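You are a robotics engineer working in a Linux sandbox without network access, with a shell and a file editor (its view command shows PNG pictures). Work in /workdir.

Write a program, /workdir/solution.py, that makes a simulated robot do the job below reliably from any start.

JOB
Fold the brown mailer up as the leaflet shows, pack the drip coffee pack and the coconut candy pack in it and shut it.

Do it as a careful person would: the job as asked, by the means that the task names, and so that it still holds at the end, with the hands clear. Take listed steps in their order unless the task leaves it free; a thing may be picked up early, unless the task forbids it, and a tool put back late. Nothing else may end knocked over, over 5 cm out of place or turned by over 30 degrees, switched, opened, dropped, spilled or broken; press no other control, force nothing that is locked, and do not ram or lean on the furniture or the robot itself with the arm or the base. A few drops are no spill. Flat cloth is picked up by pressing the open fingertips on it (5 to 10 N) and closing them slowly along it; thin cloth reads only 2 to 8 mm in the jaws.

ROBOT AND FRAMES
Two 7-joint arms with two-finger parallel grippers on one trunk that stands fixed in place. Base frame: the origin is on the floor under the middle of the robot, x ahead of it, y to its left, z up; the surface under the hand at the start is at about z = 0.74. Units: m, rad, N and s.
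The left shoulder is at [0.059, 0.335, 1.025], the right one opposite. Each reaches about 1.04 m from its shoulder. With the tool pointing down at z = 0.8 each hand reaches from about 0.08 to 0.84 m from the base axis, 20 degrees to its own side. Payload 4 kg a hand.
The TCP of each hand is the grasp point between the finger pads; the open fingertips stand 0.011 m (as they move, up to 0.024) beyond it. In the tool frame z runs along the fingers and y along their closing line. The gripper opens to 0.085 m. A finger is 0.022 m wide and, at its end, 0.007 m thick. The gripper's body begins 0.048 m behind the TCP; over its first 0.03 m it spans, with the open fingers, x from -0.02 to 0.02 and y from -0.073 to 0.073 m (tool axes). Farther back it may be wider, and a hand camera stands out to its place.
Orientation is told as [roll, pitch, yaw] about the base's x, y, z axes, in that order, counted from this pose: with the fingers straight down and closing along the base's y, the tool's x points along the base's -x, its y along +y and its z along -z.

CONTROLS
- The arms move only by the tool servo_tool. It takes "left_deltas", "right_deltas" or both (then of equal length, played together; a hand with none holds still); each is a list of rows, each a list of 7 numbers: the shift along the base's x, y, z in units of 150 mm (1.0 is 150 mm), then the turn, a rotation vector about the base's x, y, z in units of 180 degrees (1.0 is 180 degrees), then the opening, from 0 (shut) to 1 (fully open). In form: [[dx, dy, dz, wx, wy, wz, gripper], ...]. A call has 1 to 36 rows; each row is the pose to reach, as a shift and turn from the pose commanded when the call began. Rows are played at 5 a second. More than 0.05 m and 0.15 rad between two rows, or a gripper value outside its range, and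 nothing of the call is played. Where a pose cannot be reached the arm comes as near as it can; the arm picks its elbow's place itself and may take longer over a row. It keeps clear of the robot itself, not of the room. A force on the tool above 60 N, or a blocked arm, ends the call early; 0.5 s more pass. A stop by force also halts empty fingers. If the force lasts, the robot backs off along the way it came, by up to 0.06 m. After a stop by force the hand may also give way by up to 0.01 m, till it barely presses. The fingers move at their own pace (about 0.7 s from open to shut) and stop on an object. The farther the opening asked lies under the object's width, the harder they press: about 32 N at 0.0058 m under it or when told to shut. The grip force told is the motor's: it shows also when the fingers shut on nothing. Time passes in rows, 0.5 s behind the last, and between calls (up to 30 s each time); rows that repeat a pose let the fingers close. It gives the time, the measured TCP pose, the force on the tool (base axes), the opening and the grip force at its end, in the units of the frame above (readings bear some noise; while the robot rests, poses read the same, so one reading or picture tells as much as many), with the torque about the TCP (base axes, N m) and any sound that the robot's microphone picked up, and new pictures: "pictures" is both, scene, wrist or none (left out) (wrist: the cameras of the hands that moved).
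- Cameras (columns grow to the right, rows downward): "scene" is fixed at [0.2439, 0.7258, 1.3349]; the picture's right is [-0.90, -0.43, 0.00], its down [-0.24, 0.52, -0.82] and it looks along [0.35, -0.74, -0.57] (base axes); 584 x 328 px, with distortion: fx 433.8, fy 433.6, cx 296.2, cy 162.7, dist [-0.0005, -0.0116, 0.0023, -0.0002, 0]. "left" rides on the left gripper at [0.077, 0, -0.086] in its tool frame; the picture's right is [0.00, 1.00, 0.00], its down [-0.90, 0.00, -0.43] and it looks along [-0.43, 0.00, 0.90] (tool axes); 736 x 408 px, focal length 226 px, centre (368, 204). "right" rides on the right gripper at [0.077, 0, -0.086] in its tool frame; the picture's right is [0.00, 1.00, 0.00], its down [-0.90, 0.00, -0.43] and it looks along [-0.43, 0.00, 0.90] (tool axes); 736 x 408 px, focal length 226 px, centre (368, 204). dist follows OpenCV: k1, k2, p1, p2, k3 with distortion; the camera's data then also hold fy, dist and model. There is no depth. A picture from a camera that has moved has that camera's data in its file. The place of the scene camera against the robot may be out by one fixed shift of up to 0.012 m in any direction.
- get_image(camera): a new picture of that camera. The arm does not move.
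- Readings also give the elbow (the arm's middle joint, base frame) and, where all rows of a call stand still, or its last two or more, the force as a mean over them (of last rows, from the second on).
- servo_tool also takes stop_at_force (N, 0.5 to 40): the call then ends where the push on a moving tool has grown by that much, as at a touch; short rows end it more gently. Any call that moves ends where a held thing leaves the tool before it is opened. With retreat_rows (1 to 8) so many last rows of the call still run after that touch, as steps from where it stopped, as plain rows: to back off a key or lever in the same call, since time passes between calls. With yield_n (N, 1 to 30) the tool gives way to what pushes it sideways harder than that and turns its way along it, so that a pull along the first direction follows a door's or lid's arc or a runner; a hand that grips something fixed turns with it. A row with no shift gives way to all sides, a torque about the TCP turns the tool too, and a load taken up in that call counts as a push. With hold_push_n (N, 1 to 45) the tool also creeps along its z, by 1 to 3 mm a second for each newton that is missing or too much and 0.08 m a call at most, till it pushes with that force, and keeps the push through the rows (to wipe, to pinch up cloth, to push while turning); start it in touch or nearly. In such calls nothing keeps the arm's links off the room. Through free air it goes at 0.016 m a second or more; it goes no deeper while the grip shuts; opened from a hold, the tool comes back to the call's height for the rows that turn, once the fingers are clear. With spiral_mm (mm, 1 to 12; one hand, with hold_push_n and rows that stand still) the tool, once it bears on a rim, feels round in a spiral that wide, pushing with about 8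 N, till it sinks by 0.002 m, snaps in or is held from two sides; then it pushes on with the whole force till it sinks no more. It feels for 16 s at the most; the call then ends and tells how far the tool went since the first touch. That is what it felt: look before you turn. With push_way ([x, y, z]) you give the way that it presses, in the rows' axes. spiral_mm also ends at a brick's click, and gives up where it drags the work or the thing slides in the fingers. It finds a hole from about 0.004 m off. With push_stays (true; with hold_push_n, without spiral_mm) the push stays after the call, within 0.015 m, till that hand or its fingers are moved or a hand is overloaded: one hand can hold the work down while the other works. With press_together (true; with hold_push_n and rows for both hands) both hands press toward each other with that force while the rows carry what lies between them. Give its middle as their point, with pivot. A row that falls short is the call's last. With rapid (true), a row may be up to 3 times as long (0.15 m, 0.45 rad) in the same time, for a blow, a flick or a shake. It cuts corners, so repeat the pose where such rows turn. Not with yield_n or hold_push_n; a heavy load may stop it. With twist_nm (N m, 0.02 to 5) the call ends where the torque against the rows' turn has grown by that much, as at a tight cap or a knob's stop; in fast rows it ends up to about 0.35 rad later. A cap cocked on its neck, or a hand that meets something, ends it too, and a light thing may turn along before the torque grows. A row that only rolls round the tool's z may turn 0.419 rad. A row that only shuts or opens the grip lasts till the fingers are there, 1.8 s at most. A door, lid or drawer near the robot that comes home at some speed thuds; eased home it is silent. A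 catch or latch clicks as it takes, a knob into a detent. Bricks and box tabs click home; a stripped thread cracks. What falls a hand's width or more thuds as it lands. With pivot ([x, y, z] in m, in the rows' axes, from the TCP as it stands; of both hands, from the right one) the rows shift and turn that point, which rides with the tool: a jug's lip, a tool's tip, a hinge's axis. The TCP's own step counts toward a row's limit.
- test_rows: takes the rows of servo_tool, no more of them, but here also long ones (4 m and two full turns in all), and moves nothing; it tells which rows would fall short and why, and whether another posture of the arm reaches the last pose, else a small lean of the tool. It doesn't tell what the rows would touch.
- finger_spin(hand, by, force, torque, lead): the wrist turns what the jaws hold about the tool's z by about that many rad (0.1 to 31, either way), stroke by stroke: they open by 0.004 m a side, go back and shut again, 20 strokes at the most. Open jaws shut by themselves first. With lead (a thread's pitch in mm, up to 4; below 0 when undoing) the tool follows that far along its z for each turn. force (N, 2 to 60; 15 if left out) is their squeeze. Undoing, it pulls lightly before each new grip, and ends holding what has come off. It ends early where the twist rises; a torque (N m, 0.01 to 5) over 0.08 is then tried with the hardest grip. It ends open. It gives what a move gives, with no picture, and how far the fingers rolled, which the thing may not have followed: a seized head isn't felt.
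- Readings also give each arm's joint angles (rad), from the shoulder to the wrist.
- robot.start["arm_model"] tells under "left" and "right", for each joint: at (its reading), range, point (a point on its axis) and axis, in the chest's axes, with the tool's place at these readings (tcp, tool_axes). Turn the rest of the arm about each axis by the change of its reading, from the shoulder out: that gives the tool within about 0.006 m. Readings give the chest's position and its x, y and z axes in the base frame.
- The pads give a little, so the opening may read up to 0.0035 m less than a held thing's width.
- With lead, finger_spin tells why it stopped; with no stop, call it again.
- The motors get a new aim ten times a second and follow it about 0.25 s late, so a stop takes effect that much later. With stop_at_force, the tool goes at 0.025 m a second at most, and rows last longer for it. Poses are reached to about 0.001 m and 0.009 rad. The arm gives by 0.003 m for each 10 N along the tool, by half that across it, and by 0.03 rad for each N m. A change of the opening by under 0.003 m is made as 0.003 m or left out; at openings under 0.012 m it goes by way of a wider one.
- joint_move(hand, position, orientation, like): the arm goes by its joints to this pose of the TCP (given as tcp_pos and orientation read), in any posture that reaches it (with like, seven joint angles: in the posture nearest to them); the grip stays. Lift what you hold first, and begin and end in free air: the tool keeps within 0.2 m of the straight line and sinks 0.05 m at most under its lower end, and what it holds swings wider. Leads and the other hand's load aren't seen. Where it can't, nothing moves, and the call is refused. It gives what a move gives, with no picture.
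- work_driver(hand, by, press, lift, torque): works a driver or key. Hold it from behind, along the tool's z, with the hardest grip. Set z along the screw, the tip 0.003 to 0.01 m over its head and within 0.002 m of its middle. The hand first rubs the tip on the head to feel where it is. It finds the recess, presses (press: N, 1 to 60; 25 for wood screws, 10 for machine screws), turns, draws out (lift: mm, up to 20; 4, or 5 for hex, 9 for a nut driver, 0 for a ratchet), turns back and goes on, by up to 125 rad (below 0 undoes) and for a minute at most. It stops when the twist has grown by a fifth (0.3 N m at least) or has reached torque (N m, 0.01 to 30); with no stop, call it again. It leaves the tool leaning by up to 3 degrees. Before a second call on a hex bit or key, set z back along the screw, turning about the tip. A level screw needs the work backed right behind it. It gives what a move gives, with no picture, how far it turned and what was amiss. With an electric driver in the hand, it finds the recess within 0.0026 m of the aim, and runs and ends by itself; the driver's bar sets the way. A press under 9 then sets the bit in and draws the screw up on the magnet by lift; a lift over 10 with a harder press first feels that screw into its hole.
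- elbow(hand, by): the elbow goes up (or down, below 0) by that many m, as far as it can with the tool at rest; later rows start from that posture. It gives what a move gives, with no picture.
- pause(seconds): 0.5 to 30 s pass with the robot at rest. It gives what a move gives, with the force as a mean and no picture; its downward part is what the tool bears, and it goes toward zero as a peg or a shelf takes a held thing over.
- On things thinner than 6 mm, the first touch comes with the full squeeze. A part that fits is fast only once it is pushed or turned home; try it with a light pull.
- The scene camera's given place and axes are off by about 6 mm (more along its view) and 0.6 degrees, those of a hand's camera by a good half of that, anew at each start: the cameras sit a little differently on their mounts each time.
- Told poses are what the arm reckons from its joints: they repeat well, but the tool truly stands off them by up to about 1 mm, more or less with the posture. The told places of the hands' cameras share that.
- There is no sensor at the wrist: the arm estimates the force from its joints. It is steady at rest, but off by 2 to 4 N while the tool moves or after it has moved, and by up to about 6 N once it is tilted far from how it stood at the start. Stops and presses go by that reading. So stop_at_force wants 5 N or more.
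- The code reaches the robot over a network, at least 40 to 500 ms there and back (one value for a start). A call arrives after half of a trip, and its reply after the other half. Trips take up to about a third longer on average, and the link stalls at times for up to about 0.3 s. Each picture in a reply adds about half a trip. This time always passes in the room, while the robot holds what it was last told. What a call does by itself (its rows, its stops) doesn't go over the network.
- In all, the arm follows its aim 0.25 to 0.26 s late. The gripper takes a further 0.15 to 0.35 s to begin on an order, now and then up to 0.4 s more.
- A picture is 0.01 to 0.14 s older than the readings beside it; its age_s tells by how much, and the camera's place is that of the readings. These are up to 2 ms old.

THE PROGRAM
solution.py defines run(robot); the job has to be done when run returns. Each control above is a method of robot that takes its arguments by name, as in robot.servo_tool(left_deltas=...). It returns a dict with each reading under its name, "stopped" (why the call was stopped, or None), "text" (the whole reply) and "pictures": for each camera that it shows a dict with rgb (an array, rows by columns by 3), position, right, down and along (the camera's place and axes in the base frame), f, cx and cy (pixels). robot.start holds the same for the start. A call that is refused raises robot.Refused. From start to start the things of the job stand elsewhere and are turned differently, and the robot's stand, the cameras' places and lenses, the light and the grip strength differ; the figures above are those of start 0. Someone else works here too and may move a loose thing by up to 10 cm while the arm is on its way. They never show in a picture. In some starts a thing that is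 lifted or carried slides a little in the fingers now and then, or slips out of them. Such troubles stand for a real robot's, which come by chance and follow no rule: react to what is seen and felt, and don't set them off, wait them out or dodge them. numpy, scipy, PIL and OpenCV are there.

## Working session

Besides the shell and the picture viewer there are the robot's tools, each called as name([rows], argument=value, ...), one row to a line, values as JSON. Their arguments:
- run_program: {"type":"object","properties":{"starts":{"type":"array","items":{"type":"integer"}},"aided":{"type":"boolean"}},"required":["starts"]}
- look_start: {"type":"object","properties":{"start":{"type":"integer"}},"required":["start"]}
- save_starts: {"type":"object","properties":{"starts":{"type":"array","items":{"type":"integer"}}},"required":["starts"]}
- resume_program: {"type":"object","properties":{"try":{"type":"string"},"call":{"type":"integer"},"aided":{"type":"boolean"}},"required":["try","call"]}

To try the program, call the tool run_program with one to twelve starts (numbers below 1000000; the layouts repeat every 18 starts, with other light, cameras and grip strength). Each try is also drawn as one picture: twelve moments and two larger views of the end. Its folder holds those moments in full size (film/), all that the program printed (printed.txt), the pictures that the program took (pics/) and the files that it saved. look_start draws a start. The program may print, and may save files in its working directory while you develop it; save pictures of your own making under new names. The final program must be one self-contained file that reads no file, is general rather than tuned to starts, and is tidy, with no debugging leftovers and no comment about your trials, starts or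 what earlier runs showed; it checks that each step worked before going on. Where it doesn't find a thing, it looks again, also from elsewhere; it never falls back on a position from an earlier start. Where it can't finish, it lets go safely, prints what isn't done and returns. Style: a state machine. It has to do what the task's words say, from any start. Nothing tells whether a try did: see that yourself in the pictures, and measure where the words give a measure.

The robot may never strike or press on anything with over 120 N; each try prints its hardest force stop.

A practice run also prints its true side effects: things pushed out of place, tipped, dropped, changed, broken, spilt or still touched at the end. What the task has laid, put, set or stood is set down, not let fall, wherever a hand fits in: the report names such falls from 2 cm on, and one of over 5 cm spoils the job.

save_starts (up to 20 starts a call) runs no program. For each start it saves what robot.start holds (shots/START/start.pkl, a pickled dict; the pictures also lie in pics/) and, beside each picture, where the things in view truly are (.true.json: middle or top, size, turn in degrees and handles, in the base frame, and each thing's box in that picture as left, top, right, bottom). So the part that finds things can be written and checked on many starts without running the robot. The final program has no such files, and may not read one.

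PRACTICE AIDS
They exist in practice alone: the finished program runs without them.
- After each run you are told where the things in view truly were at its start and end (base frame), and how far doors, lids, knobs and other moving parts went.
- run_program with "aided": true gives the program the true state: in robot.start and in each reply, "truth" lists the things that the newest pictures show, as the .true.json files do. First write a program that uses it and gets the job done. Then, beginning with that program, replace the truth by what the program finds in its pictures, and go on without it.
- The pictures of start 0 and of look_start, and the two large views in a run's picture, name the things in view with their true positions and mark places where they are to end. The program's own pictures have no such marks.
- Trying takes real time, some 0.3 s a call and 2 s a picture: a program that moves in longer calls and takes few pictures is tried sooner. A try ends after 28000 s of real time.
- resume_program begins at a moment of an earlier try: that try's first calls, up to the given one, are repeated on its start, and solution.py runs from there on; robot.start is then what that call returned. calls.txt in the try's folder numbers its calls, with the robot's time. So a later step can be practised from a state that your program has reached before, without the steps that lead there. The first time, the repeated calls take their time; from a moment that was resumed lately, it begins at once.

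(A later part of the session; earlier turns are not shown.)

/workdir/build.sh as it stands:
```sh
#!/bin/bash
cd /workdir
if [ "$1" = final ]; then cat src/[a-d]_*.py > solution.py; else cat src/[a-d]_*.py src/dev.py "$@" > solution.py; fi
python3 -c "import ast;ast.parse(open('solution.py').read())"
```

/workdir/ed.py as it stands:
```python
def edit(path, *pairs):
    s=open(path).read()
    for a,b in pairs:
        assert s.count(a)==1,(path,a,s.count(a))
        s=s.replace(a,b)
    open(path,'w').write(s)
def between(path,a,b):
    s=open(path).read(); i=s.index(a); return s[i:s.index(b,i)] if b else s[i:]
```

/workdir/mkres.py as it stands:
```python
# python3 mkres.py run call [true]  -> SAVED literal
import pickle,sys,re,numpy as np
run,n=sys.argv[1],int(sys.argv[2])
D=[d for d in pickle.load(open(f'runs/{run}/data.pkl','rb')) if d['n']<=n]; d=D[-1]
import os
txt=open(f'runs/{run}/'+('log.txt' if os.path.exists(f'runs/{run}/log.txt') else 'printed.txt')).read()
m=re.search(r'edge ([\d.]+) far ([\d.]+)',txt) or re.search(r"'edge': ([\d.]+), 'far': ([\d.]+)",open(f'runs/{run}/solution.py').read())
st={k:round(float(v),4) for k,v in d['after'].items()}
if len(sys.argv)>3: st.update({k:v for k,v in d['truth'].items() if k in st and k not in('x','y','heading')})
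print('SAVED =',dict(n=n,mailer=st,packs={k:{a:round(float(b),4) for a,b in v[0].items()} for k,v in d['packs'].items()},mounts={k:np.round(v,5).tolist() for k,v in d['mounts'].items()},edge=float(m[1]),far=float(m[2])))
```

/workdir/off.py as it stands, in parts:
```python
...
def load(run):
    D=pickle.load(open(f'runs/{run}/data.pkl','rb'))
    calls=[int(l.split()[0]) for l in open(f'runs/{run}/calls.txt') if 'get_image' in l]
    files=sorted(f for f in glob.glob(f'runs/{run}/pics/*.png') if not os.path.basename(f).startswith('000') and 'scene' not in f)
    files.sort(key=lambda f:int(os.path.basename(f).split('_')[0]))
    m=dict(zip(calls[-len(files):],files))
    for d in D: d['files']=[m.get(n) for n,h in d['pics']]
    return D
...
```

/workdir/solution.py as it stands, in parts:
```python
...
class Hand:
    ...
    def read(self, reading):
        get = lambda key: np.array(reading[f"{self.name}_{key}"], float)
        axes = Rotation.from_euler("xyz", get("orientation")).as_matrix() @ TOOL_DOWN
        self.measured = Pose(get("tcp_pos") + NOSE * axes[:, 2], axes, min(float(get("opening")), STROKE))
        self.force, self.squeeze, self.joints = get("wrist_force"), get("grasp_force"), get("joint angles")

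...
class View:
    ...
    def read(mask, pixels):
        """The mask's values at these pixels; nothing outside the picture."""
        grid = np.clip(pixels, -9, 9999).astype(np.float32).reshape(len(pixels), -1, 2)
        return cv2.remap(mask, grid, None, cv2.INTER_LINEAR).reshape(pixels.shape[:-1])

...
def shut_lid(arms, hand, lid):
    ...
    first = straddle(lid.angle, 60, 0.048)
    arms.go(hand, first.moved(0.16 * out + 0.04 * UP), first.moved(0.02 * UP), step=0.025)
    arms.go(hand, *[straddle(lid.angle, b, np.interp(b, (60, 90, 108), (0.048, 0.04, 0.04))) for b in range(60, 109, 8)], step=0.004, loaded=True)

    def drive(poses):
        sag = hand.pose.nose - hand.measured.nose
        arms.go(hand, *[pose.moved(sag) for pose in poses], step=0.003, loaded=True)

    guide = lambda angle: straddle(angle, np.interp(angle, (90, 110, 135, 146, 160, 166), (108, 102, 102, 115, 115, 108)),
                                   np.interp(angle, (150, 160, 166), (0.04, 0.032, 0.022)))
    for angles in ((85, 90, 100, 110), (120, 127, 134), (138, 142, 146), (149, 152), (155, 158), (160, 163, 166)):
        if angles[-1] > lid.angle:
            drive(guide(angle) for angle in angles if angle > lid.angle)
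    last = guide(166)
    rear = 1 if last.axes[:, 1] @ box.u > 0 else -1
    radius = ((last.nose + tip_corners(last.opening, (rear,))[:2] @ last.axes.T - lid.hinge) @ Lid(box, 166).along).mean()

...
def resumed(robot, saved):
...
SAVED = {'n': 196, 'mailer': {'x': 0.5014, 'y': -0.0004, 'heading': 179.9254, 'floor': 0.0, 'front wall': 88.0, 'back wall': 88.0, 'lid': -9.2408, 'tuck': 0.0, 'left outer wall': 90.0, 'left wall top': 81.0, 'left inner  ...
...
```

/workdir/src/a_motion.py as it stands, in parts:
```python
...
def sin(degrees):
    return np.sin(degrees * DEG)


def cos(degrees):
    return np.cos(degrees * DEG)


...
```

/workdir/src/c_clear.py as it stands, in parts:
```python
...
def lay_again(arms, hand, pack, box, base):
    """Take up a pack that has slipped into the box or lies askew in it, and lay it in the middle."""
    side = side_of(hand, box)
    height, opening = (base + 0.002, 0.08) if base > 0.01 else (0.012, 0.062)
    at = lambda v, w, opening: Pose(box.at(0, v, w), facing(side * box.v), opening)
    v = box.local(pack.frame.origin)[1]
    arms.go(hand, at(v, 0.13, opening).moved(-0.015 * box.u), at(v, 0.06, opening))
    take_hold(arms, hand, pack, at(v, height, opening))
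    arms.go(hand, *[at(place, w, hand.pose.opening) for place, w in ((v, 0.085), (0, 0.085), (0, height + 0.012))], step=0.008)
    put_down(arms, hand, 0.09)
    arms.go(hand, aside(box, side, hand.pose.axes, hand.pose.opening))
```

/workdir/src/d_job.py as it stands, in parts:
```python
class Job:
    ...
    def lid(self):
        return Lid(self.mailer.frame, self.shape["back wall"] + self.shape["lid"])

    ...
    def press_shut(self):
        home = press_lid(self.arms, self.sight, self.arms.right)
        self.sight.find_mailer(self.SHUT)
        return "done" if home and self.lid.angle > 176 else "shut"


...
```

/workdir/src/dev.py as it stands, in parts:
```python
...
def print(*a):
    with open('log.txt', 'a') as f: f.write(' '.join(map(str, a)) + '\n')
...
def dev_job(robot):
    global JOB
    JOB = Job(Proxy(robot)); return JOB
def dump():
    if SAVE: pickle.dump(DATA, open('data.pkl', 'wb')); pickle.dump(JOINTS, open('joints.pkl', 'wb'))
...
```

resume_program(try="061_start50", call=196, aided=true)

```text
start 50: the program ran to its end; ended at 694 s after 62 calls; force stops 0; side effects: gift candy was dropped, not set down; coconut candy pack was let fall 7 cm into its place; picture: runs/067_start50/film.png
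truly, at the start (base frame, m): brown mailer middle [0.57, 0.0, 0.741], turned -5.0 degrees; drip coffee pack middle [0.733, 0.417, 0.749], turned 97.0 degrees; brown mailer inside top [0.571, 0.004, 0.743], turned -5.0 degrees; coconut candy pack middle [0.597, -0.249, 0.749], turned -33.0 degrees; brown mailer front wall middle [0.562, -0.093, 0.741], turned to 0.0 degrees (shut 90.0, open 0.0); brown mailer left front ear middle [0.44, -0.08, 0.741], turned to -0.0 degrees (shut 90.0, open 0.0); brown mailer right front ear middle [0.684, -0.103, 0.741], turned to -0.0 degrees (shut 90.0, open 0.0); brown mailer left lid wing middle [0.477, 0.195, 0.741], turned to 0.0 degrees (shut 90.0, open 0.0); brown mailer left outer wall middle [0.441, 0.012, 0.741], turned to -0.0 degrees (shut 90.0, open 0.0); brown mailer tuck flap middle [0.595, 0.271, 0.741], turned to -0.0 degrees (shut 90.0, open 0.0); brown mailer left wall top middle [0.406, 0.015, 0.741], turned to 0.0 degrees (shut 90.0, open 0.0); brown mailer lid middle [0.587, 0.183, 0.741], turned to -0.0 degrees (shut 90.0, open 0.0); brown mailer left back ear middle [0.457, 0.102, 0.741], turned to 0.0 degrees (shut 90.0, open 0.0); brown mailer left inner wall middle [0.372, 0.018, 0.741], turned to 0.0 degrees (shut 90.0, open 0.0); brown mailer right outer wall middle [0.7, -0.012, 0.741], turned to 0.0 degrees (shut 90.0, open 0.0); brown mailer back wall middle [0.579, 0.093, 0.741], turned to -0.0 degrees (shut 90.0, open 0.0)
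truly, at the end (base frame, m): brown mailer middle [0.498, -0.001, 0.741], turned 90.0 degrees; drip coffee pack middle [0.502, 0.001, 0.77], turned -92.0 degrees; brown mailer inside top [0.494, -0.001, 0.743], turned 90.0 degrees; coconut candy pack middle [0.5, 0.001, 0.752], turned -86.0 degrees; brown mailer right lid wing middle [0.422, 0.11, 0.864], turned to -0.0 degrees (shut 90.0, open 0.0); brown mailer right wall top middle [0.498, 0.094, 0.805], turned to 82.6 degrees (shut 90.0, open 0.0); brown mailer left lid wing middle [0.42, -0.111, 0.864], turned to -0.0 degrees (shut 90.0, open 0.0); brown mailer right outer wall middle [0.498, 0.098, 0.773], turned to 89.6 degrees (shut 90.0, open 0.0); brown mailer right inner wall middle [0.498, 0.091, 0.774], turned to 96.7 degrees (shut 90.0, open 0.0); brown mailer tuck flap middle [0.4, 0.0, 0.948], turned to -0.7 degrees (shut 90.0, open 0.0); brown mailer left wall top middle [0.497, -0.096, 0.805], turned to 81.2 degrees (shut 90.0, open 0.0); brown mailer lid middle [0.421, 0.0, 0.863], turned to -12.7 degrees (shut 90.0, open 0.0); brown mailer left outer wall middle [0.497, -0.099, 0.773], turned to 89.6 degrees (shut 90.0, open 0.0); brown mailer left inner wall middle [0.497, -0.092, 0.775], turned to 98.0 degrees (shut 90.0, open 0.0); brown mailer front wall middle [0.559, -0.001, 0.773], turned to 89.4 degrees (shut 90.0, open 0.0); brown mailer left front ear middle [0.531, -0.096, 0.772], turned to 89.5 degrees (shut 90.0, open 0.0)
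truly, parts that move: brown mailer front wall turns from 90 (shut) to 0 (open) degrees: 0 at the start, 0 to 89.4 on the way, 89.4 at the end; brown mailer left front ear turns from 90 (shut) to 0 (open) degrees: -0 at the start, -0 to 89.5 on the way, 89.5 at the end; brown mailer right front ear turns from 90 (shut) to 0 (open) degrees: -0 at the start, -0 to 89.5 on the way, 89.5 at the end; brown mailer left lid wing turns from 90 (shut) to 0 (open) degrees: 0 at the start, 0 to 0 on the way, -0 at the end; brown mailer left outer wall turns from 90 (shut) to 0 (open) degrees: -0 at the start, -0 to 89.6 on the way, 89.6 at the end; brown mailer tuck flap turns from 90 (shut) to 0 (open) degrees: -0 at the start, -0.7 to -0 on the way, -0.7 at the end; brown mailer left wall top turns from 90 (shut) to 0 (open) degrees: 0 at the start, 0 to 81.2 on the way, 81.2 at the end; brown mailer lid turns from 90 (shut) to 0 (open) degrees: -0 at the start, -13.1 to -0 on the way, -12.7 at the end
```

```bash
cd /workdir && cat runs/067_start50/log.txt | cut -c1-140
```

```text
   coco (0.698,-0.265,147) err [-0. -1.] 0 [110  26] 
   grip 49.7 14.9
packing: released early (practice)
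  #209 true coco [0.698, -0.264, 0.749] -> [0.501, -0.005, 0.752] yaw -33->-87 tilt 0
[pack look] #210 t=577 (0.502,0.000,180) err 0.7,1.5,-0.2 F=89/88 B=89/88 lid=-11/-9 Lo=90/90 Lt=81/81 Li=98/99 Lfe=90/90 Lbe=90/90 Ro=90/90
   inside coco (0.499,-0.006,-86) err [-2. -1.] 1 [3. 6.] False
   grip 50.9 18.7
   grip 50.9 18.2
  #222 true coco [0.501, -0.005, 0.752] -> [0.502, 0.001, 0.752] yaw -87->-87 tilt 0
[pack look] #223 t=609 (0.502,0.000,180) err 0.6,1.2,-0.3 [428  16]
   inside coco (0.502,0.002,-88) err [-0.  1.] -1 [ 0. -1.] True
   drip (0.734,0.417,96) err [ 1. -0.] -1 [181   0] 
   grip 51.6 13.4
packing: released early (practice)
  #241 true drip [0.733, 0.417, 0.749] -> [0.502, 0.005, 0.77] yaw 97->-93 tilt 0
[pack look] #242 t=657 (0.501,0.000,180) err 0.5,1.2,-0.3 [461  15]
   inside drip (0.501,0.005,90) err [-1. -0.] 3 [ 0. -5.] False
   grip 52.1 14.3
   grip 52.1 14.2
[pack look] #255 t=687 (0.498,0.000,180) err 0.1,1.1,-0.3 [481  23]
   inside drip (0.501,0.001,90) err [-1.  0.] 2 [-3. -1.] True
The mailer is folded, packed and shut.
```

```bash
cd /workdir
python3 - <<'E'
from ed import *
edit('src/c_clear.py',("for place, w in ((v, 0.085), (0, 0.085), (0, height + 0.012))]","for place, w in ((v, height + 0.04), (0, height + 0.04), (0, height + 0.012))]"))
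E
cat > t4.py <<'E'
def run(robot):
    job = dev_job(robot)
    rng = np.random.default_rng(int(abs(robot.start['left_tcp_pos'][0]) * 1e4))
    done = set()
    def fooled(name, cls, fn):
        old = getattr(cls, fn) if cls else globals()[fn]
        def new(*a, **k):
            if name not in done:
                done.add(name)
                ang, r = rng.uniform(0, 360), rng.uniform(0.03, 0.09)
                d = r * cos(ang), r * sin(ang)
                job.shape['x'] += d[0]; job.shape['y'] += d[1]
                print(f'FOOL {name} {d[0]:.3f} {d[1]:.3f}')
            return old(*a, **k)
        globals()[fn] = new
    for fn in ('drag_blank', 'raise_back_wall', 'raise_front_wall', 'carry_by_front_wall', 'hold_floor', 'square_walls', 'pack_in', 'hold_front', 'hold_side', 'press_lid'):
        fooled(fn, None, fn)
    try: job.run()
    except Exception:
        import traceback; print(traceback.format_exc())
    finally: dump()
E
./build.sh t4.py
```

```text
(no output)
```

run_program(starts=[36,39], aided=true)

```text
start 36: the program ran to its end; ended at 1076 s after 436 calls; force stops 0; side effects: none; picture: runs/068_start36/film.png
truly, at the start (base frame, m): brown mailer middle [0.491, 0.015, 0.741], turned -90.0 degrees; drip coffee pack middle [0.686, 0.346, 0.749], turned -47.0 degrees; brown mailer inside top [0.495, 0.015, 0.743], turned -90.0 degrees; coconut candy pack middle [0.645, -0.21, 0.749], turned 109.0 degrees; brown mailer right inner wall middle [0.491, -0.184, 0.741], turned to 0.0 degrees (shut 90.0, open 0.0); brown mailer right wall top middle [0.491, -0.15, 0.741], turned to 0.0 degrees (shut 90.0, open 0.0); brown mailer left inner wall middle [0.49, 0.214, 0.741], turned to 0.0 degrees (shut 90.0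, open 0.0); brown mailer right outer wall middle [0.491, -0.115, 0.741], turned to 0.0 degrees (shut 90.0, open 0.0); brown mailer left wall top middle [0.49, 0.18, 0.741], turned to 0.0 degrees (shut 90.0, open 0.0); brown mailer right back ear middle [0.583, -0.107, 0.741], turned to 0.0 degrees (shut 90.0, open 0.0); brown mailer left outer wall middle [0.491, 0.145, 0.741], turned to 0.0 degrees (shut 90.0, open 0.0); brown mailer right front ear middle [0.399, -0.108, 0.741], turned to -0.0 degrees (shut 90.0, open 0.0); brown mailer left front ear middle [0.399, 0.137, 0.741], turned to -0.0 degrees (shut 90.0, open 0.0); brown mailer left back ear middle [0.582, 0.137, 0.741], turned to 0.0 degrees (shut 90.0, open 0.0); brown mailer right lid wing middle [0.676, -0.095, 0.741], turned to 0.0 degrees (shut 90.0, open 0.0); brown mailer back wall middle [0.584, 0.015, 0.741], turned to -0.0 degrees (shut 90.0, open 0.0)
truly, at the end (base frame, m): brown mailer left wall top middle [0.5, -0.092, 0.805], turned to 80.8 degrees (shut 90.0, open 0.0); brown mailer right wall top middle [0.503, 0.098, 0.805], turned to 81.1 degrees (shut 90.0, open 0.0); brown mailer left outer wall middle [0.5, -0.095, 0.773], turned to 89.6 degrees (shut 90.0, open 0.0); brown mailer left lid wing middle [0.5, -0.079, 0.779], turned to 101.5 degrees (shut 90.0, open 0.0); brown mailer right outer wall middle [0.503, 0.102, 0.773], turned to 89.6 degrees (shut 90.0, open 0.0); brown mailer left inner wall middle [0.5, -0.088, 0.775], turned to 98.5 degrees (shut 90.0, open 0.0); brown mailer right inner wall middle [0.503, 0.095, 0.775], turned to 98.1 degrees (shut 90.0, open 0.0); brown mailer lid middle [0.501, 0.003, 0.802], turned to 91.0 degrees (shut 90.0, open 0.0); brown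 mailer back wall middle [0.441, 0.004, 0.773], turned to 91.2 degrees (shut 90.0, open 0.0); brown mailer front wall middle [0.563, 0.002, 0.773], turned to 89.2 degrees (shut 90.0, open 0.0)
truly, parts that move: brown mailer right inner wall turns from 90 (shut) to 0 (open) degrees: 0 at the start, 0 to 99.7 on the way, 98.1 at the end; brown mailer right wall top turns from 90 (shut) to 0 (open) degrees: 0 at the start, 0 to 98.6 on the way, 81.1 at the end; brown mailer left inner wall turns from 90 (shut) to 0 (open) degrees: 0 at the start, 0 to 110.1 on the way, 98.5 at the end; brown mailer right outer wall turns from 90 (shut) to 0 (open) degrees: 0 at the start, 0 to 90.4 on the way, 89.6 at the end; brown mailer left wall top turns from 90 (shut) to 0 (open) degrees: 0 at the start, 0 to 98.7 on the way, 80.8 at the end; brown mailer right back ear turns from 90 (shut) to 0 (open) degrees: 0 at the start, -58 to 148.7 on the way, 89.6 at the end; brown mailer left outer wall turns from 90 (shut) to 0 (open) degrees: 0 at the start, 0 to 90.4 on the way, 89.6 at the end; brown mailer right front ear turns from 90 (shut) to 0 (open) degrees: -0 at the start, -57.4 to 150.1 on the way, 89.5 at the end

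start 39: the program ran to its end; ended at 1089 s after 429 calls; force stops 0; side effects: none; picture: runs/068_start39/film.png
truly, at the start (base frame, m): brown mailer middle [0.506, 0.004, 0.741], turned -97.0 degrees; drip coffee pack middle [0.736, 0.351, 0.749], turned -45.0 degrees; brown mailer inside top [0.51, 0.004, 0.743], turned -97.0 degrees; coconut candy pack middle [0.695, -0.24, 0.749], turned -68.0 degrees; brown mailer left inner wall middle [0.53, 0.202, 0.741], turned to 0.0 degrees (shut 90.0, open 0.0); brown mailer left wall top middle [0.526, 0.168, 0.741], turned to 0.0 degrees (shut 90.0, open 0.0); brown mailer right wall top middle [0.486, -0.159, 0.741], turned to 0.0 degrees (shut 90.0, open 0.0); brown mailer left outer wall middle [0.522, 0.133, 0.741], turned to 0.0 degrees (shut 90.0, open 0.0); brown mailer left front ear middle [0.43, 0.137, 0.741], turned to -0.0 degrees (shut 90.0, open 0.0); brown mailer right front ear middle [0.4, -0.106, 0.741], turned to -0.0 degrees (shut 90.0, open 0.0); brown mailer right inner wall middle [0.482, -0.193, 0.741], turned to 0.0 degrees (shut 90.0, open 0.0); brown mailer right outer wall middle [0.49, -0.125, 0.741], turned to 0.0 degrees (shut 90.0, open 0.0); brown mailer right back ear middle [0.582, -0.129, 0.741], turned to 0.0 degrees (shut 90.0, open 0.0); brown mailer left back ear middle [0.612, 0.114, 0.741], turned to 0.0 degrees (shut 90.0, open 0.0); brown mailer front wall middle [0.414, 0.016, 0.741], turned to 0.0 degrees (shut 90.0, open 0.0); brown mailer back wall middle [0.599, -0.007, 0.741], turned to -0.0 degrees (shut 90.0, open 0.0)
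truly, at the end (base frame, m): brown mailer left wall top middle [0.487, -0.085, 0.805], turned to 80.9 degrees (shut 90.0, open 0.0); brown mailer right wall top middle [0.475, 0.105, 0.804], turned to 94.1 degrees (shut 90.0, open 0.0); brown mailer right outer wall middle [0.474, 0.108, 0.773], turned to 89.6 degrees (shut 90.0, open 0.0); brown mailer left outer wall middle [0.487, -0.088, 0.773], turned to 89.6 degrees (shut 90.0, open 0.0); brown mailer right lid wing middle [0.475, 0.092, 0.779], turned to 101.6 degrees (shut 90.0, open 0.0); brown mailer left lid wing middle [0.486, -0.072, 0.779], turned to 101.5 degrees (shut 90.0, open 0.0); brown mailer left inner wall middle [0.486, -0.081, 0.775], turned to 98.4 degrees (shut 90.0, open 0.0); brown mailer right inner wall middle [0.475, 0.101, 0.773], turned to 85.3 degrees (shut 90.0, open 0.0); brown mailer lid middle [0.48, 0.01, 0.802], turned to 91.0 degrees (shut 90.0, open 0.0); brown mailer front wall middle [0.542, 0.014, 0.773], turned to 89.2 degrees (shut 90.0, open 0.0); brown mailer back wall middle [0.42, 0.006, 0.773], turned to 91.2 degrees (shut 90.0, open 0.0)
truly, parts that move: brown mailer left inner wall turns from 90 (shut) to 0 (open) degrees: 0 at the start, 0 to 110.5 on the way, 98.4 at the end; brown mailer left wall top turns from 90 (shut) to 0 (open) degrees: 0 at the start, 0 to 98.9 on the way, 80.9 at the end; brown mailer right wall top turns from 90 (shut) to 0 (open) degrees: 0 at the start, 0 to 98.4 on the way, 94.1 at the end; brown mailer left outer wall turns from 90 (shut) to 0 (open) degrees: 0 at the start, 0 to 90.4 on the way, 89.6 at the end; brown mailer left front ear turns from 90 (shut) to 0 (open) degrees: -0 at the start, -44.9 to 151.9 on the way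, 89.5 at the end; brown mailer right front ear turns from 90 (shut) to 0 (open) degrees: -0 at the start, -44.9 to 150.8 on the way, 89.5 at the end; brown mailer right inner wall turns from 90 (shut) to 0 (open) degrees: 0 at the start, 0 to 110.1 on the way, 85.3 at the end; brown mailer right outer wall turns from 90 (shut) to 0 (open) degrees: 0 at the start, 0 to 90.4 on the way, 89.6 at the end
```

```bash
cd /workdir && for d in runs/068_*; do echo == $d; grep -v -E "^   (drip|coco|grip|inside)|edge|click, click|true (drip|coco)" $d/log.txt | cut -c1-125 | awk '/^\[.* look\]/ && !p {next} {print; p = !/^\[.* look\]/ && !/FOOL/}'; done
```

```text
== runs/068_start36
[survey survey] #8 t=9 (0.491,0.015,0) err -0.5,0.1,0.3 MARGIN l7 0.27 [582   0]
  #14 STOP stopped in row 8 (right hand): the held thing left the tool; the commanded pose is now the measured 
making room: the coconut candy pack slipped out of the fingers
[clear_table look] #18 t=32 (0.491,0.015,0) err -0.4,0.1,0.3 [602   0]
FOOL drag_blank -0.030 -0.078
[place_blank confirm -24117!] #38 t=67 (0.460,-0.063,0) err -30.5,-78.4,0.3 [ 12 406]
laying the blank straight: the mailer is no longer where it was
[place_blank look] #43 t=78 (0.490,0.016,0) err -0.9,0.5,0.2 [538   0]
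FOOL raise_back_wall -0.015 0.047
[back_wall confirm -34850!] #69 t=124 (0.541,0.044,91) err -15.8,46.7,0.6 [ 28 219]
the back wall: the mailer is no longer where it was
[back_wall look] #74 t=134 (0.557,-0.002,91) err -0.2,0.6,0.6 [521   1]
FOOL raise_front_wall -0.046 0.013
[front_wall confirm -2140!] #112 t=250 (0.510,0.010,91) err -47.8,13.6,0.6 B=84/90 [  6 225]
the front wall: the mailer is no longer where it was
[front_wall look] #116 t=262 (0.553,-0.003,90) err -0.8,2.0,0.5 [463   3]
FOOL carry_by_front_wall -0.044 0.002
[ears confirm -2791!] #134 t=343 (0.504,-0.001,91) err -45.4,2.6,-0.2 [86 95]
the ears: the mailer is no longer where it was
[ears look] #138 t=351 (0.548,-0.004,91) err -1.3,0.2,-0.2 [541   2]
FOOL hold_floor 0.023 0.058
[ears confirm -7456!] #150 t=378 (0.524,0.060,180) err 22.9,58.7,0.3 B=81/81 [ 19 153]
the ears: the mailer is no longer where it was
[ears look] #154 t=384 (0.501,0.002,180) err -0.1,0.6,0.4 [478  38]
FOOL square_walls 0.025 -0.049
[sides confirm -14431!] #196 t=504 (0.526,-0.047,180) err 24.9,-48.2,0.3 [ 12 149]
the side walls: the mailer is no longer where it was
[sides look] #200 t=510 (0.500,0.002,180) err -0.7,0.9,0.4 [469  25]
[sides confirm 820] #212 t=536 (0.500,0.002,180) err -0.7,0.9,0.4 F=90/87 B=89/87 [200   9]
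[sides look] #240 t=597 (0.501,0.002,180) err -0.2,-0.3,0.4 Lo=90/89 Lt=81/81 Li=99/99 Lbe=90/79 ELBOW 1.09 [467  28]
FOOL pack_in -0.033 -0.023
[pack confirm -2180!] #286 t=689 (0.468,-0.021,180) err -32.6,-22.0,0.3 [ 16 256]
packing: the mailer is no longer where it was
[pack look] #291 t=701 (0.501,0.003,180) err -0.3,1.9,0.1 [483  15]
[pack confirm 601] #331 t=776 (0.501,0.002,180) err 0.2,0.8,-0.0 [192  14]
[pack look] #339 t=794 (0.502,0.003,180) err 0.6,1.5,0.0 [561  23]
FOOL hold_front -0.085 -0.007
[flaps confirm -5458!] #344 t=803 (0.416,-0.005,180) err -84.8,-5.7,0.0 [ 8 62]
the lid's flaps: the mailer is no longer where it was
[flaps look] #349 t=812 (0.499,0.003,180) err -1.6,1.9,-0.0 [500   0]
[flaps confirm 770] #354 t=822 (0.499,0.003,180) err -0.6,1.9,-0.0 [227   3]
[flaps look] #371 t=876 (0.500,0.003,181) err -0.9,0.8,0.6 T=60/64 Rw=102/102 MARGIN l7 -0.01 [504   8]
[flaps confirm 819] #376 t=885 (0.500,0.003,181) err -1.9,1.8,-0.4 [194   6]
[flaps look] #389 t=924 (0.502,0.002,181) err -0.6,0.3,0.7 T=60/64 Lw=102/101 MARGIN r4 0.19 [581   8]
FOOL hold_side 0.045 -0.001
[shut confirm -2889!] #394 t=938 (0.548,0.002,181) err 44.8,-0.4,0.7 T=60/64 Rfe=90/90 ELBOW 1.09 [ 60 212]
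shutting the lid: the mailer is no longer where it was
[shut look] #398 t=950 (0.501,0.004,180) err 0.0,1.0,0.5 [653  12]
FOOL press_lid -0.079 0.036
[shut confirm -2187!] #423 t=1041 (0.423,0.041,179) err -78.1,37.8,0.4 lid=91/93 T=89/88 [  0 312]
shutting the lid: the mailer is no longer where it was
[shut look] #427 t=1047 (0.500,0.003,179) err -1.1,-0.2,0.5 lid=91/84 [776   7]
[shut confirm 741] #429 t=1050 (0.500,0.003,179) err -1.1,-0.2,0.5 lid=91/84 [336   7]
[shut look] #436 t=1076 (0.502,0.003,179) err 1.4,0.5,0.2 [577   0]
The mailer is folded, packed and shut.
== runs/068_start39
[survey survey] #8 t=9 (0.506,0.004,353) err 0.0,-0.0,0.0 MARGIN l7 0.29 [576   4]
FOOL drag_blank 0.081 -0.028
[place_blank confirm -19736!] #26 t=46 (0.587,-0.024,353) err 80.7,-28.4,0.0 [  6 398]
laying the blank straight: the mailer is no longer where it was
[place_blank look] #31 t=58 (0.506,0.004,353) err 0.3,0.2,0.0 [580   2]
FOOL raise_back_wall 0.038 0.048
[back_wall confirm -31785!] #57 t=102 (0.595,0.048,453) err 37.3,48.0,0.3 [ 21 230]
the back wall: the mailer is no longer where it was
[back_wall look] #62 t=113 (0.557,0.000,453) err -0.8,0.4,0.2 [512   1]
FOOL raise_front_wall -0.068 0.013
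[front_wall confirm -2306!] #99 t=230 (0.490,0.012,453) err -69.3,14.3,0.1 [  5 228]
the front wall: the mailer is no longer where it was
[front_wall look] #103 t=242 (0.556,-0.001,453) err -0.5,-0.0,0.2 [466   5]
FOOL carry_by_front_wall -0.007 -0.042
[ears confirm -7280!] #120 t=322 (0.545,-0.042,454) err -6.7,-42.1,-0.2 [  1 181]
the ears: the mailer is no longer where it was
[ears look] #124 t=330 (0.552,0.000,454) err -0.4,0.1,-0.2 [535   6]
FOOL hold_floor 0.013 -0.067
[ears confirm -13131!] #136 t=358 (0.513,-0.065,180) err 13.3,-66.9,0.1 B=87/87 [ 22 164]
the ears: the mailer is no longer where it was
[ears look] #140 t=364 (0.501,0.002,180) err 0.5,-0.2,0.1 [403  21]
FOOL square_walls -0.030 0.001
[sides confirm -13722!] #182 t=480 (0.470,0.003,180) err -30.8,0.5,0.2 [  3 126]
the side walls: the mailer is no longer where it was
[sides look] #186 t=486 (0.500,0.002,180) err -0.6,-0.5,0.2 [479  18]
FOOL pack_in 0.089 0.001
[pack confirm -2596!] #270 t=663 (0.590,0.002,180) err 90.3,0.8,0.3 [ 25 272]
packing: the mailer is no longer where it was
[pack look] #275 t=675 (0.503,0.001,180) err 2.9,-0.1,0.4 T=-1/-7 Rfe=90/90 [720  37]
FOOL hold_front -0.010 -0.039
[flaps confirm -2811!] #328 t=785 (0.492,-0.038,180) err -9.8,-38.9,0.4 [ 1 92]
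the lid's flaps: the mailer is no longer where it was
[flaps look] #333 t=795 (0.502,0.002,181) err -0.0,0.6,0.5 [437  21]
[flaps confirm 718] #360 t=869 (0.504,0.002,181) err -1.9,-0.2,-0.2 [191   3]
[flaps look] #373 t=908 (0.507,0.001,181) err -0.4,0.2,0.0 Lw=102/100 MARGIN r4 0.22 [587   7]
FOOL hold_side -0.062 -0.050
[shut confirm -3308!] #378 t=922 (0.445,-0.049,181) err -48.3,-33.1,-10.0 Rt=95/81 Ri=85/99 ELBOW 1.09 [  3 264]
shutting the lid: the mailer is no longer where it was
[shut look] #382 t=933 (0.481,0.010,184) err -0.4,-0.0,-0.2 [503   1]
[shut confirm 460] #387 t=946 (0.481,0.010,184) err -0.4,-0.0,-0.2 ELBOW 1.08 [238   1]
[shut look] #405 t=1022 (0.482,0.010,184) err 1.2,0.0,-0.5 lid=-14/93 T=60/88 ELBOW 1.08 [577   1]
FOOL press_lid -0.043 -0.074
[shut confirm -1252!] #407 t=1024 (0.439,-0.064,184) err -41.7,-73.9,-0.5 lid=91/93 T=89/88 [  2 291]
shutting the lid: the mailer is no longer where it was
[shut look] #411 t=1032 (0.481,0.010,184) err 0.0,0.1,-0.1 lid=91/87 [606   1]
[shut confirm 829] #422 t=1064 (0.482,0.010,183) err 1.5,0.1,-0.5 [264   5]
[shut look] #429 t=1089 (0.482,0.010,183) err 1.3,-0.0,-0.6 [575   0]
The mailer is folded, packed and shut.
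```

```bash
cd /workdir; python3 - <<'E'
import pickle,numpy as np,glob
np.set_printoptions(precision=2,suppress=True,linewidth=150)
for run,a,b in (('068_start36',350,372),('061_start50',243,261)):
    J=pickle.load(open(f'runs/{run}/joints.pkl','rb'))
    print(run)
    for n,h,q,e in J:
        if a<=n<=b and h=='left': print(n,q,np.array(e))
s=pickle.load(open('shots/0/start.pkl','rb')); print(s['arm_model']['left']['range'])
E
grep -h "shut look" runs/068_start39/log.txt | cut -c1-130
```

```text
068_start36
350 [ 0.72  0.1   0.79  1.86 -0.53  1.28 -1.33] [0.1  0.3  1.44]
352 [ 0.72  0.1   0.79  1.86 -0.53  1.28 -1.33] [0.1  0.3  1.44]
353 [ 0.72  0.1   0.79  1.86 -0.53  1.28 -1.33] [0.1  0.3  1.44]
355 [ 0.72  0.1   0.79  1.86 -0.53  1.28 -1.33] [0.1  0.3  1.44]
356 [-0.63  0.8  -0.61  2.24 -1.28  0.94  3.06] [0.3  0.51 1.32]
357 [-0.41  0.93 -0.41  1.84 -1.03  1.28  1.79] [0.37 0.47 1.28]
358 [-0.32  1.21 -0.28  1.68 -1.07  1.54  0.93] [0.43 0.46 1.17]
359 [-0.57  0.99 -0.29  1.69 -0.84  1.54  1.6 ] [0.35 0.52 1.26]
360 [-0.99  1.24 -1.    2.34 -0.71  0.21  2.76] [0.27 0.67 1.17]
361 [-0.92  1.22 -1.    2.2  -0.59  0.3   2.58] [0.29 0.65 1.17]
362 [-0.84  1.23 -1.04  2.16 -0.61  0.25  2.54] [0.32 0.63 1.17]
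363 [-0.79  1.29 -1.11  2.2  -0.63  0.12  2.54] [0.34 0.62 1.15]
364 [-0.78  1.28 -1.14  2.21 -0.64  0.09  2.52] [0.34 0.62 1.15]
365 [-0.78  1.28 -1.14  2.21 -0.64  0.09  2.52] [0.34 0.62 1.15]
366 [-0.9   1.13 -0.97  2.08 -0.61  0.46  2.53] [0.29 0.63 1.21]
367 [-1.12  0.86 -0.98  1.93 -0.52  0.93  2.35] [0.19 0.62 1.3 ]
368 [-1.12  0.87 -0.97  1.93 -0.52  0.93  2.35] [0.19 0.62 1.3 ]
369 [-0.08  0.31 -0.16  1.57 -0.4   1.25 -1.52] [0.19 0.34 1.43]
372 [ 0.34  0.78 -0.13  1.41 -0.31  0.83 -1.82] [0.34 0.23 1.32]
061_start50
244 [ 0.19  0.53  0.02  1.46 -0.01  1.16 -1.74] [0.27 0.3  1.39]
245 [-0.95  1.29 -1.32  2.2  -0.38  0.33  2.16] [0.28 0.66 1.15]
246 [-0.7   1.18 -0.96  1.81 -0.62  0.94  1.4 ] [0.35 0.59 1.19]
247 [-0.56  1.36 -0.7   1.65 -0.8   1.24  0.67] [0.41 0.55 1.12]
248 [-0.84  1.19 -0.83  1.65 -0.52  1.28  1.24] [0.31 0.62 1.19]
249 [-1.02  1.31 -1.09  2.31 -0.18  0.2   2.2 ] [0.27 0.68 1.14]
250 [-0.94  1.29 -1.09  2.17 -0.25  0.28  2.21] [0.29 0.66 1.15]
251 [-0.85  1.29 -1.11  2.14 -0.27  0.23  2.17] [0.32 0.64 1.15]
252 [-0.79  1.3  -1.13  2.17 -0.28  0.15  2.15] [0.34 0.62 1.14]
253 [-0.78  1.3  -1.16  2.19 -0.29  0.1   2.13] [0.34 0.62 1.14]
254 [-0.78  1.3  -1.16  2.19 -0.29  0.1   2.13] [0.34 0.62 1.14]
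255 [-0.93  1.23 -1.09  2.06 -0.27  0.42  2.19] [0.29 0.65 1.17]
256 [-1.18  1.01 -1.18  1.91 -0.27  0.86  2.08] [0.19 0.66 1.25]
257 [-1.17  1.   -1.18  1.91 -0.27  0.86  2.07] [0.19 0.66 1.25]
258 [-0.15  0.33 -0.27  1.55 -0.37  1.25 -1.56] [0.19 0.35 1.42]
261 [ 0.31  0.8  -0.2   1.39 -0.23  0.83 -1.88] [0.35 0.24 1.32]
[[-3.05433, 3.05433], [-2.19911, 2.19911], [-3.05433, 3.05433], [0.03491, 2.53073], [-3.05433, 3.05433], [-2.04204, 2.04204], [-3.05433, 3.05433]]
[shut look] #382 t=933 (0.481,0.010,184) err -0.4,-0.0,-0.2 [503   1]
[shut look] #405 t=1022 (0.482,0.010,184) err 1.2,0.0,-0.5 lid=-14/93 T=60/88 ELBOW 1.08 [577   1]
[shut look] #411 t=1032 (0.481,0.010,184) err 0.0,0.1,-0.1 lid=91/87 [606   1]
[shut look] #420 t=1061 (0.482,0.010,183) err 1.5,0.1,-0.5 [582   1]
[shut look] #429 t=1089 (0.482,0.010,183) err 1.3,-0.0,-0.6 [575   0]
```

```bash
cd /workdir && python3 - <<'E'
from ed import *
edit('src/d_job.py',("if home and self.lid.angle > 176","if home and self.lid.angle > 170"))
E
cat > t3.py <<'E'
BENDS = [(75,) * 6]
def run(robot):
    global TRACE
    job = resumed(robot, SAVED); job.step = 'shut'; TRACE = True
    job.TURNS = 3
    old = shut_lid
    def new(*a):
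        try: old(*a)
        finally: BENDS[0] = (108, 102, 102, 115, 115, 108)
    globals()['shut_lid'] = new
    try: job.run()
    except Exception:
        import traceback; print(traceback.format_exc())
    finally: dump()
E
python3 mkres.py 061_start50 278 > saved.py; ./build.sh saved.py t3.py; python3 - <<'E'
s=open('/workdir/solution.py').read()
s=s.replace("166), (108, 102, 102, 115, 115, 108)),","166), BENDS[0]),",1)
open('/workdir/solution.py','w').write(s)
E
grep -c "BENDS\[0\])," solution.py
```

```text
1
```

resume_program(try="061_start50", call=278, aided=true)

```text
start 50: the program ran to its end; ended at 967 s after 52 calls; force stops 0; side effects: none; picture: runs/069_start50/film.png
truly, at the start (base frame, m): brown mailer middle [0.57, 0.0, 0.741], turned -5.0 degrees; drip coffee pack middle [0.733, 0.417, 0.749], turned 97.0 degrees; brown mailer inside top [0.571, 0.004, 0.743], turned -5.0 degrees; coconut candy pack middle [0.597, -0.249, 0.749], turned -33.0 degrees; brown mailer front wall middle [0.562, -0.093, 0.741], turned to 0.0 degrees (shut 90.0, open 0.0); brown mailer left front ear middle [0.44, -0.08, 0.741], turned to -0.0 degrees (shut 90.0, open 0.0); brown mailer right front ear middle [0.684, -0.103, 0.741], turned to -0.0 degrees (shut 90.0, open 0.0); brown mailer left lid wing middle [0.477, 0.195, 0.741], turned to 0.0 degrees (shut 90.0, open 0.0); brown mailer left outer wall middle [0.441, 0.012, 0.741], turned to -0.0 degrees (shut 90.0, open 0.0); brown mailer tuck flap middle [0.595, 0.271, 0.741], turned to -0.0 degrees (shut 90.0, open 0.0); brown mailer left wall top middle [0.406, 0.015, 0.741], turned to 0.0 degrees (shut 90.0, open 0.0); brown mailer lid middle [0.587, 0.183, 0.741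], turned to -0.0 degrees (shut 90.0, open 0.0); brown mailer left back ear middle [0.457, 0.102, 0.741], turned to 0.0 degrees (shut 90.0, open 0.0); brown mailer left inner wall middle [0.372, 0.018, 0.741], turned to 0.0 degrees (shut 90.0, open 0.0); brown mailer right outer wall middle [0.7, -0.012, 0.741], turned to 0.0 degrees (shut 90.0, open 0.0); brown mailer back wall middle [0.579, 0.093, 0.741], turned to -0.0 degrees (shut 90.0, open 0.0)
truly, at the end (base frame, m): brown mailer left wall top middle [0.507, -0.096, 0.805], turned to 81.3 degrees (shut 90.0, open 0.0); brown mailer right wall top middle [0.507, 0.095, 0.805], turned to 82.9 degrees (shut 90.0, open 0.0); brown mailer left outer wall middle [0.507, -0.099, 0.773], turned to 89.6 degrees (shut 90.0, open 0.0); brown mailer left lid wing middle [0.507, -0.083, 0.779], turned to 101.9 degrees (shut 90.0, open 0.0); brown mailer right outer wall middle [0.507, 0.098, 0.773], turned to 89.6 degrees (shut 90.0, open 0.0); brown mailer right lid wing middle [0.507, 0.081, 0.779], turned to 102.9 degrees (shut 90.0, open 0.0); brown mailer left inner wall middle [0.507, -0.092, 0.775], turned to 98.0 degrees (shut 90.0, open 0.0); brown mailer right inner wall middle [0.507, 0.091, 0.774], turned to 96.4 degrees (shut 90.0, open 0.0); brown mailer lid middle [0.507, -0.001, 0.802], turned to 91.0 degrees (shut 90.0, open 0.0); brown mailer front wall middle [0.569, -0.001, 0.773], turned to 89.2 degrees (shut 90.0, open 0.0); brown mailer back wall middle [0.446, -0.001, 0.773], turned to 91.2 degrees (shut 90.0, open 0.0)
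truly, parts that move: brown mailer front wall turns from 90 (shut) to 0 (open) degrees: 0 at the start, 0 to 91.2 on the way, 89.2 at the end; brown mailer left front ear turns from 90 (shut) to 0 (open) degrees: -0 at the start, -0 to -0 on the way, -0 at the end; brown mailer right front ear turns from 90 (shut) to 0 (open) degrees: -0 at the start, -0 to -0 on the way, -0 at the end; brown mailer left lid wing turns from 90 (shut) to 0 (open) degrees: 0 at the start, 0 to 172 on the way, 101.9 at the end; brown mailer left outer wall turns from 90 (shut) to 0 (open) degrees: -0 at the start, -0 to 89.6 on the way, 89.6 at the end; brown mailer tuck flap turns from 90 (shut) to 0 (open) degrees: -0 at the start, -0.7 to 120.1 on the way, 88.6 at the end; brown mailer left wall top turns from 90 (shut) to 0 (open) degrees: 0 at the start, 0 to 81.3 on the way, 81.3 at the end; brown mailer lid turns from 90 (shut) to 0 (open) degrees: -0 at the start, -13.5 to 91 on the way, 91 at the end
```

```bash
cd /workdir && cat runs/069_start50/log.txt | cut -c1-150 | head -70
```

```text
#279 hold_side:1389 l[-24.2, -110.5, 113.6] o34.8 F[2, -2, 0] F=90 B=89 lid=-12 T=61 Lo=90 Lt=81 Li=98 Lw=102 Ro=90 Rt=83 Ri=97 Rw=103 @0.507,0.0,180
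#280 creep:251 l[-24.2, -91.1, 83.7] o34.8 F[1, -2, 0]
#281 press_down:1001 l[-24.3, -91.3, 76.4] o34.8 F[1, -2, 2]
#282 press_down:1006 l[-24.0, -91.1, 75.7] o35.3 F[2, -2, 24]
#284 shut_lid:1418 r[80.7, -8.6, 227.5] o38.9 F[2, 0, 1]
#285 shut_lid:1419 r[70.0, -8.4, 175.9] o42.5 F[0, 0, 4] lid=-9 T=101
#286 drive:1423 r[2.7, -8.1, 173.7] o36.7 F[2, -3, 1] B=91 lid=19 T=76
#287 drive:1423 r[-34.6, -8.8, 136.3] o43.2 F[1, -1, 3] lid=43 T=73
#288 drive:1423 r[-42.1, -7.4, 110.1] o50.9 F[-2, 1, 4] lid=55 T=75
#289 drive:1423 r[-42.9, -8.1, 97.2] o56.4 F[-1, -1, 5] lid=61 T=74
#290 drive:1423 r[-41.7, -7.3, 87.0] o56.9 F[-1, -1, 5] lid=67
#291 drive:1423 r[-36.3, -6.8, 73.9] o61.7 F[-3, -2, 3] lid=76 T=70
#292 drive:1423 r[-39.1, -9.9, 68.2] o67.7 F[0, -2, 4] lid=81 T=61
#293 drive:1423 r[-44.6, -9.7, 61.5] o74.4 F[4, 2, 6] lid=85 T=57
#294 shut_lid:1440 l[-47.8, -242.1, 176.5] o0.0 F[1, -1, 0] T=56
#295 shut_lid:1441 r[-45.8, -9.6, 60.2] o73.9 F[3, 0, 5] lid=86 T=47
#297 shut_lid:1443 r[-46.2, -9.9, 109.3] o73.2 F[2, -1, 0] lid=56 T=51
#298 shut_lid:1444 r[-50.9, 239.2, 189.7] o0.0 F[-1, -3, 1] lid=54
#299 look_in:693 l[-1.0, -191.1, 289.7] o0.0 F[0, 0, 1] r[-0.4, 188.6, 289.2] o0.0 F[0, -3, 0]
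[shut look] #301 t=856 (0.510,0.000,180) err 2.8,1.2,0.4 T=52/48 Lfe=90/90 Lbe=90/90 Rfe=90/90 Rbe=90/90 ELBOW 1.07 [453   0]
#302 hold_side:1389 l[-27.0, -112.0, 113.9] o34.8 F[1, -4, 1]
#303 creep:251 l[-27.6, -92.4, 83.1] o34.8 F[0, -1, -2]
#304 press_down:1001 l[-27.5, -92.8, 76.2] o34.8 F[2, 0, 0]
#305 press_down:1006 l[-27.4, -92.4, 75.8] o35.3 F[0, -1, 25]
[shut confirm 885] #306 t=870 (0.510,0.000,180) err 2.8,1.2,0.4 T=52/48 ELBOW 1.07 [225   0]
#307 shut_lid:1418 r[-55.1, -9.6, 134.3] o54.7 F[0, -2, 0]
#308 shut_lid:1419 r[-26.0, -6.5, 96.1] o55.7 F[-5, -4, 2] B=89 lid=59 T=99
#309 drive:1423 r[-22.1, -4.1, 86.6] o56.9 F[-4, -4, 4] lid=64 T=106
#310 drive:1423 r[-23.0, -2.9, 78.6] o56.9 F[-4, -5, 6] B=88 lid=71
#311 drive:1423 r[-22.1, 0.7, 65.4] o70.8 F[0, -3, 3] B=89 lid=80 T=98
#312 drive:1423 r[-28.5, -11.7, 65.5] o72.5 F[0, -4, 1] B=90 lid=82
#313 drive:1423 r[-33.5, -10.3, 58.8] o76.1 F[2, -2, 3] F=89 lid=87 T=92
#314 shut_lid:1440 l[-49.5, -242.9, 176.7] o0.0 F[1, -1, -1]
#315 shut_lid:1441 r[-34.2, -10.1, 55.0] o76.3 F[1, -2, 4] lid=91 T=89
#317 shut_lid:1443 r[-34.4, -10.5, 104.3] o75.6 F[1, -2, -1]
#318 shut_lid:1444 r[-54.6, 239.2, 189.8] o0.0 F[1, -2, -3]
#319 look_in:693 l[-3.6, -190.9, 290.1] o0.0 F[0, 1, 2] r[-3.1, 188.4, 289.3] o0.0 F[0, -1, 1]
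[shut look] #321 t=936 (0.509,0.000,180) err 1.8,1.3,0.2 ELBOW 1.07 [501   0]
#322 press_lid:1452 r[-36.2, -1.6, 104.2] o0.0 F[0, -2, 3]
[shut confirm 812] #323 t=940 (0.509,0.000,180) err 1.8,1.3,0.2 [233   4]
#324 press_lid:1454 r[-37.1, -1.7, 61.7] o0.0 F[-1, 0, 2]
#326 press_lid:1457 r[-36.2, -1.2, 104.5] o0.0 F[-2, -4, 0]
#327 press_lid:1458 r[-52.1, 239.7, 190.3] o0.0 F[1, -3, 0]
#328 look_in:693 l[-2.4, -191.0, 289.6] o0.0 F[1, 0, 3] r[-2.3, 188.5, 289.7] o0.0 F[1, -2, 1]
[shut look] #330 t=966 (0.509,0.000,180) err 1.8,1.3,0.2 [487   0]
The mailer is folded, packed and shut.
```

```bash
cd /workdir; ls start0/pics pics v 2>/dev/null | head -40; ls runs/061_start50/pics | head -12
```

```text
pics:

start0/pics:
000_left.json
000_left.png
000_right.json
000_right.png
000_scene.json
000_scene.png

v:
all_left0.png
all_left1.png
all_right0.png
all_right1.png
all_scene0.png
all_scene1.png
leaf.png
m.png
orth.png
r0.png
s0.png
000_left.json
000_left.png
000_right.json
000_right.png
000_scene.json
000_scene.png
001_left.json
001_left.png
002_right.json
002_right.png
004_left.json
004_left.png
```

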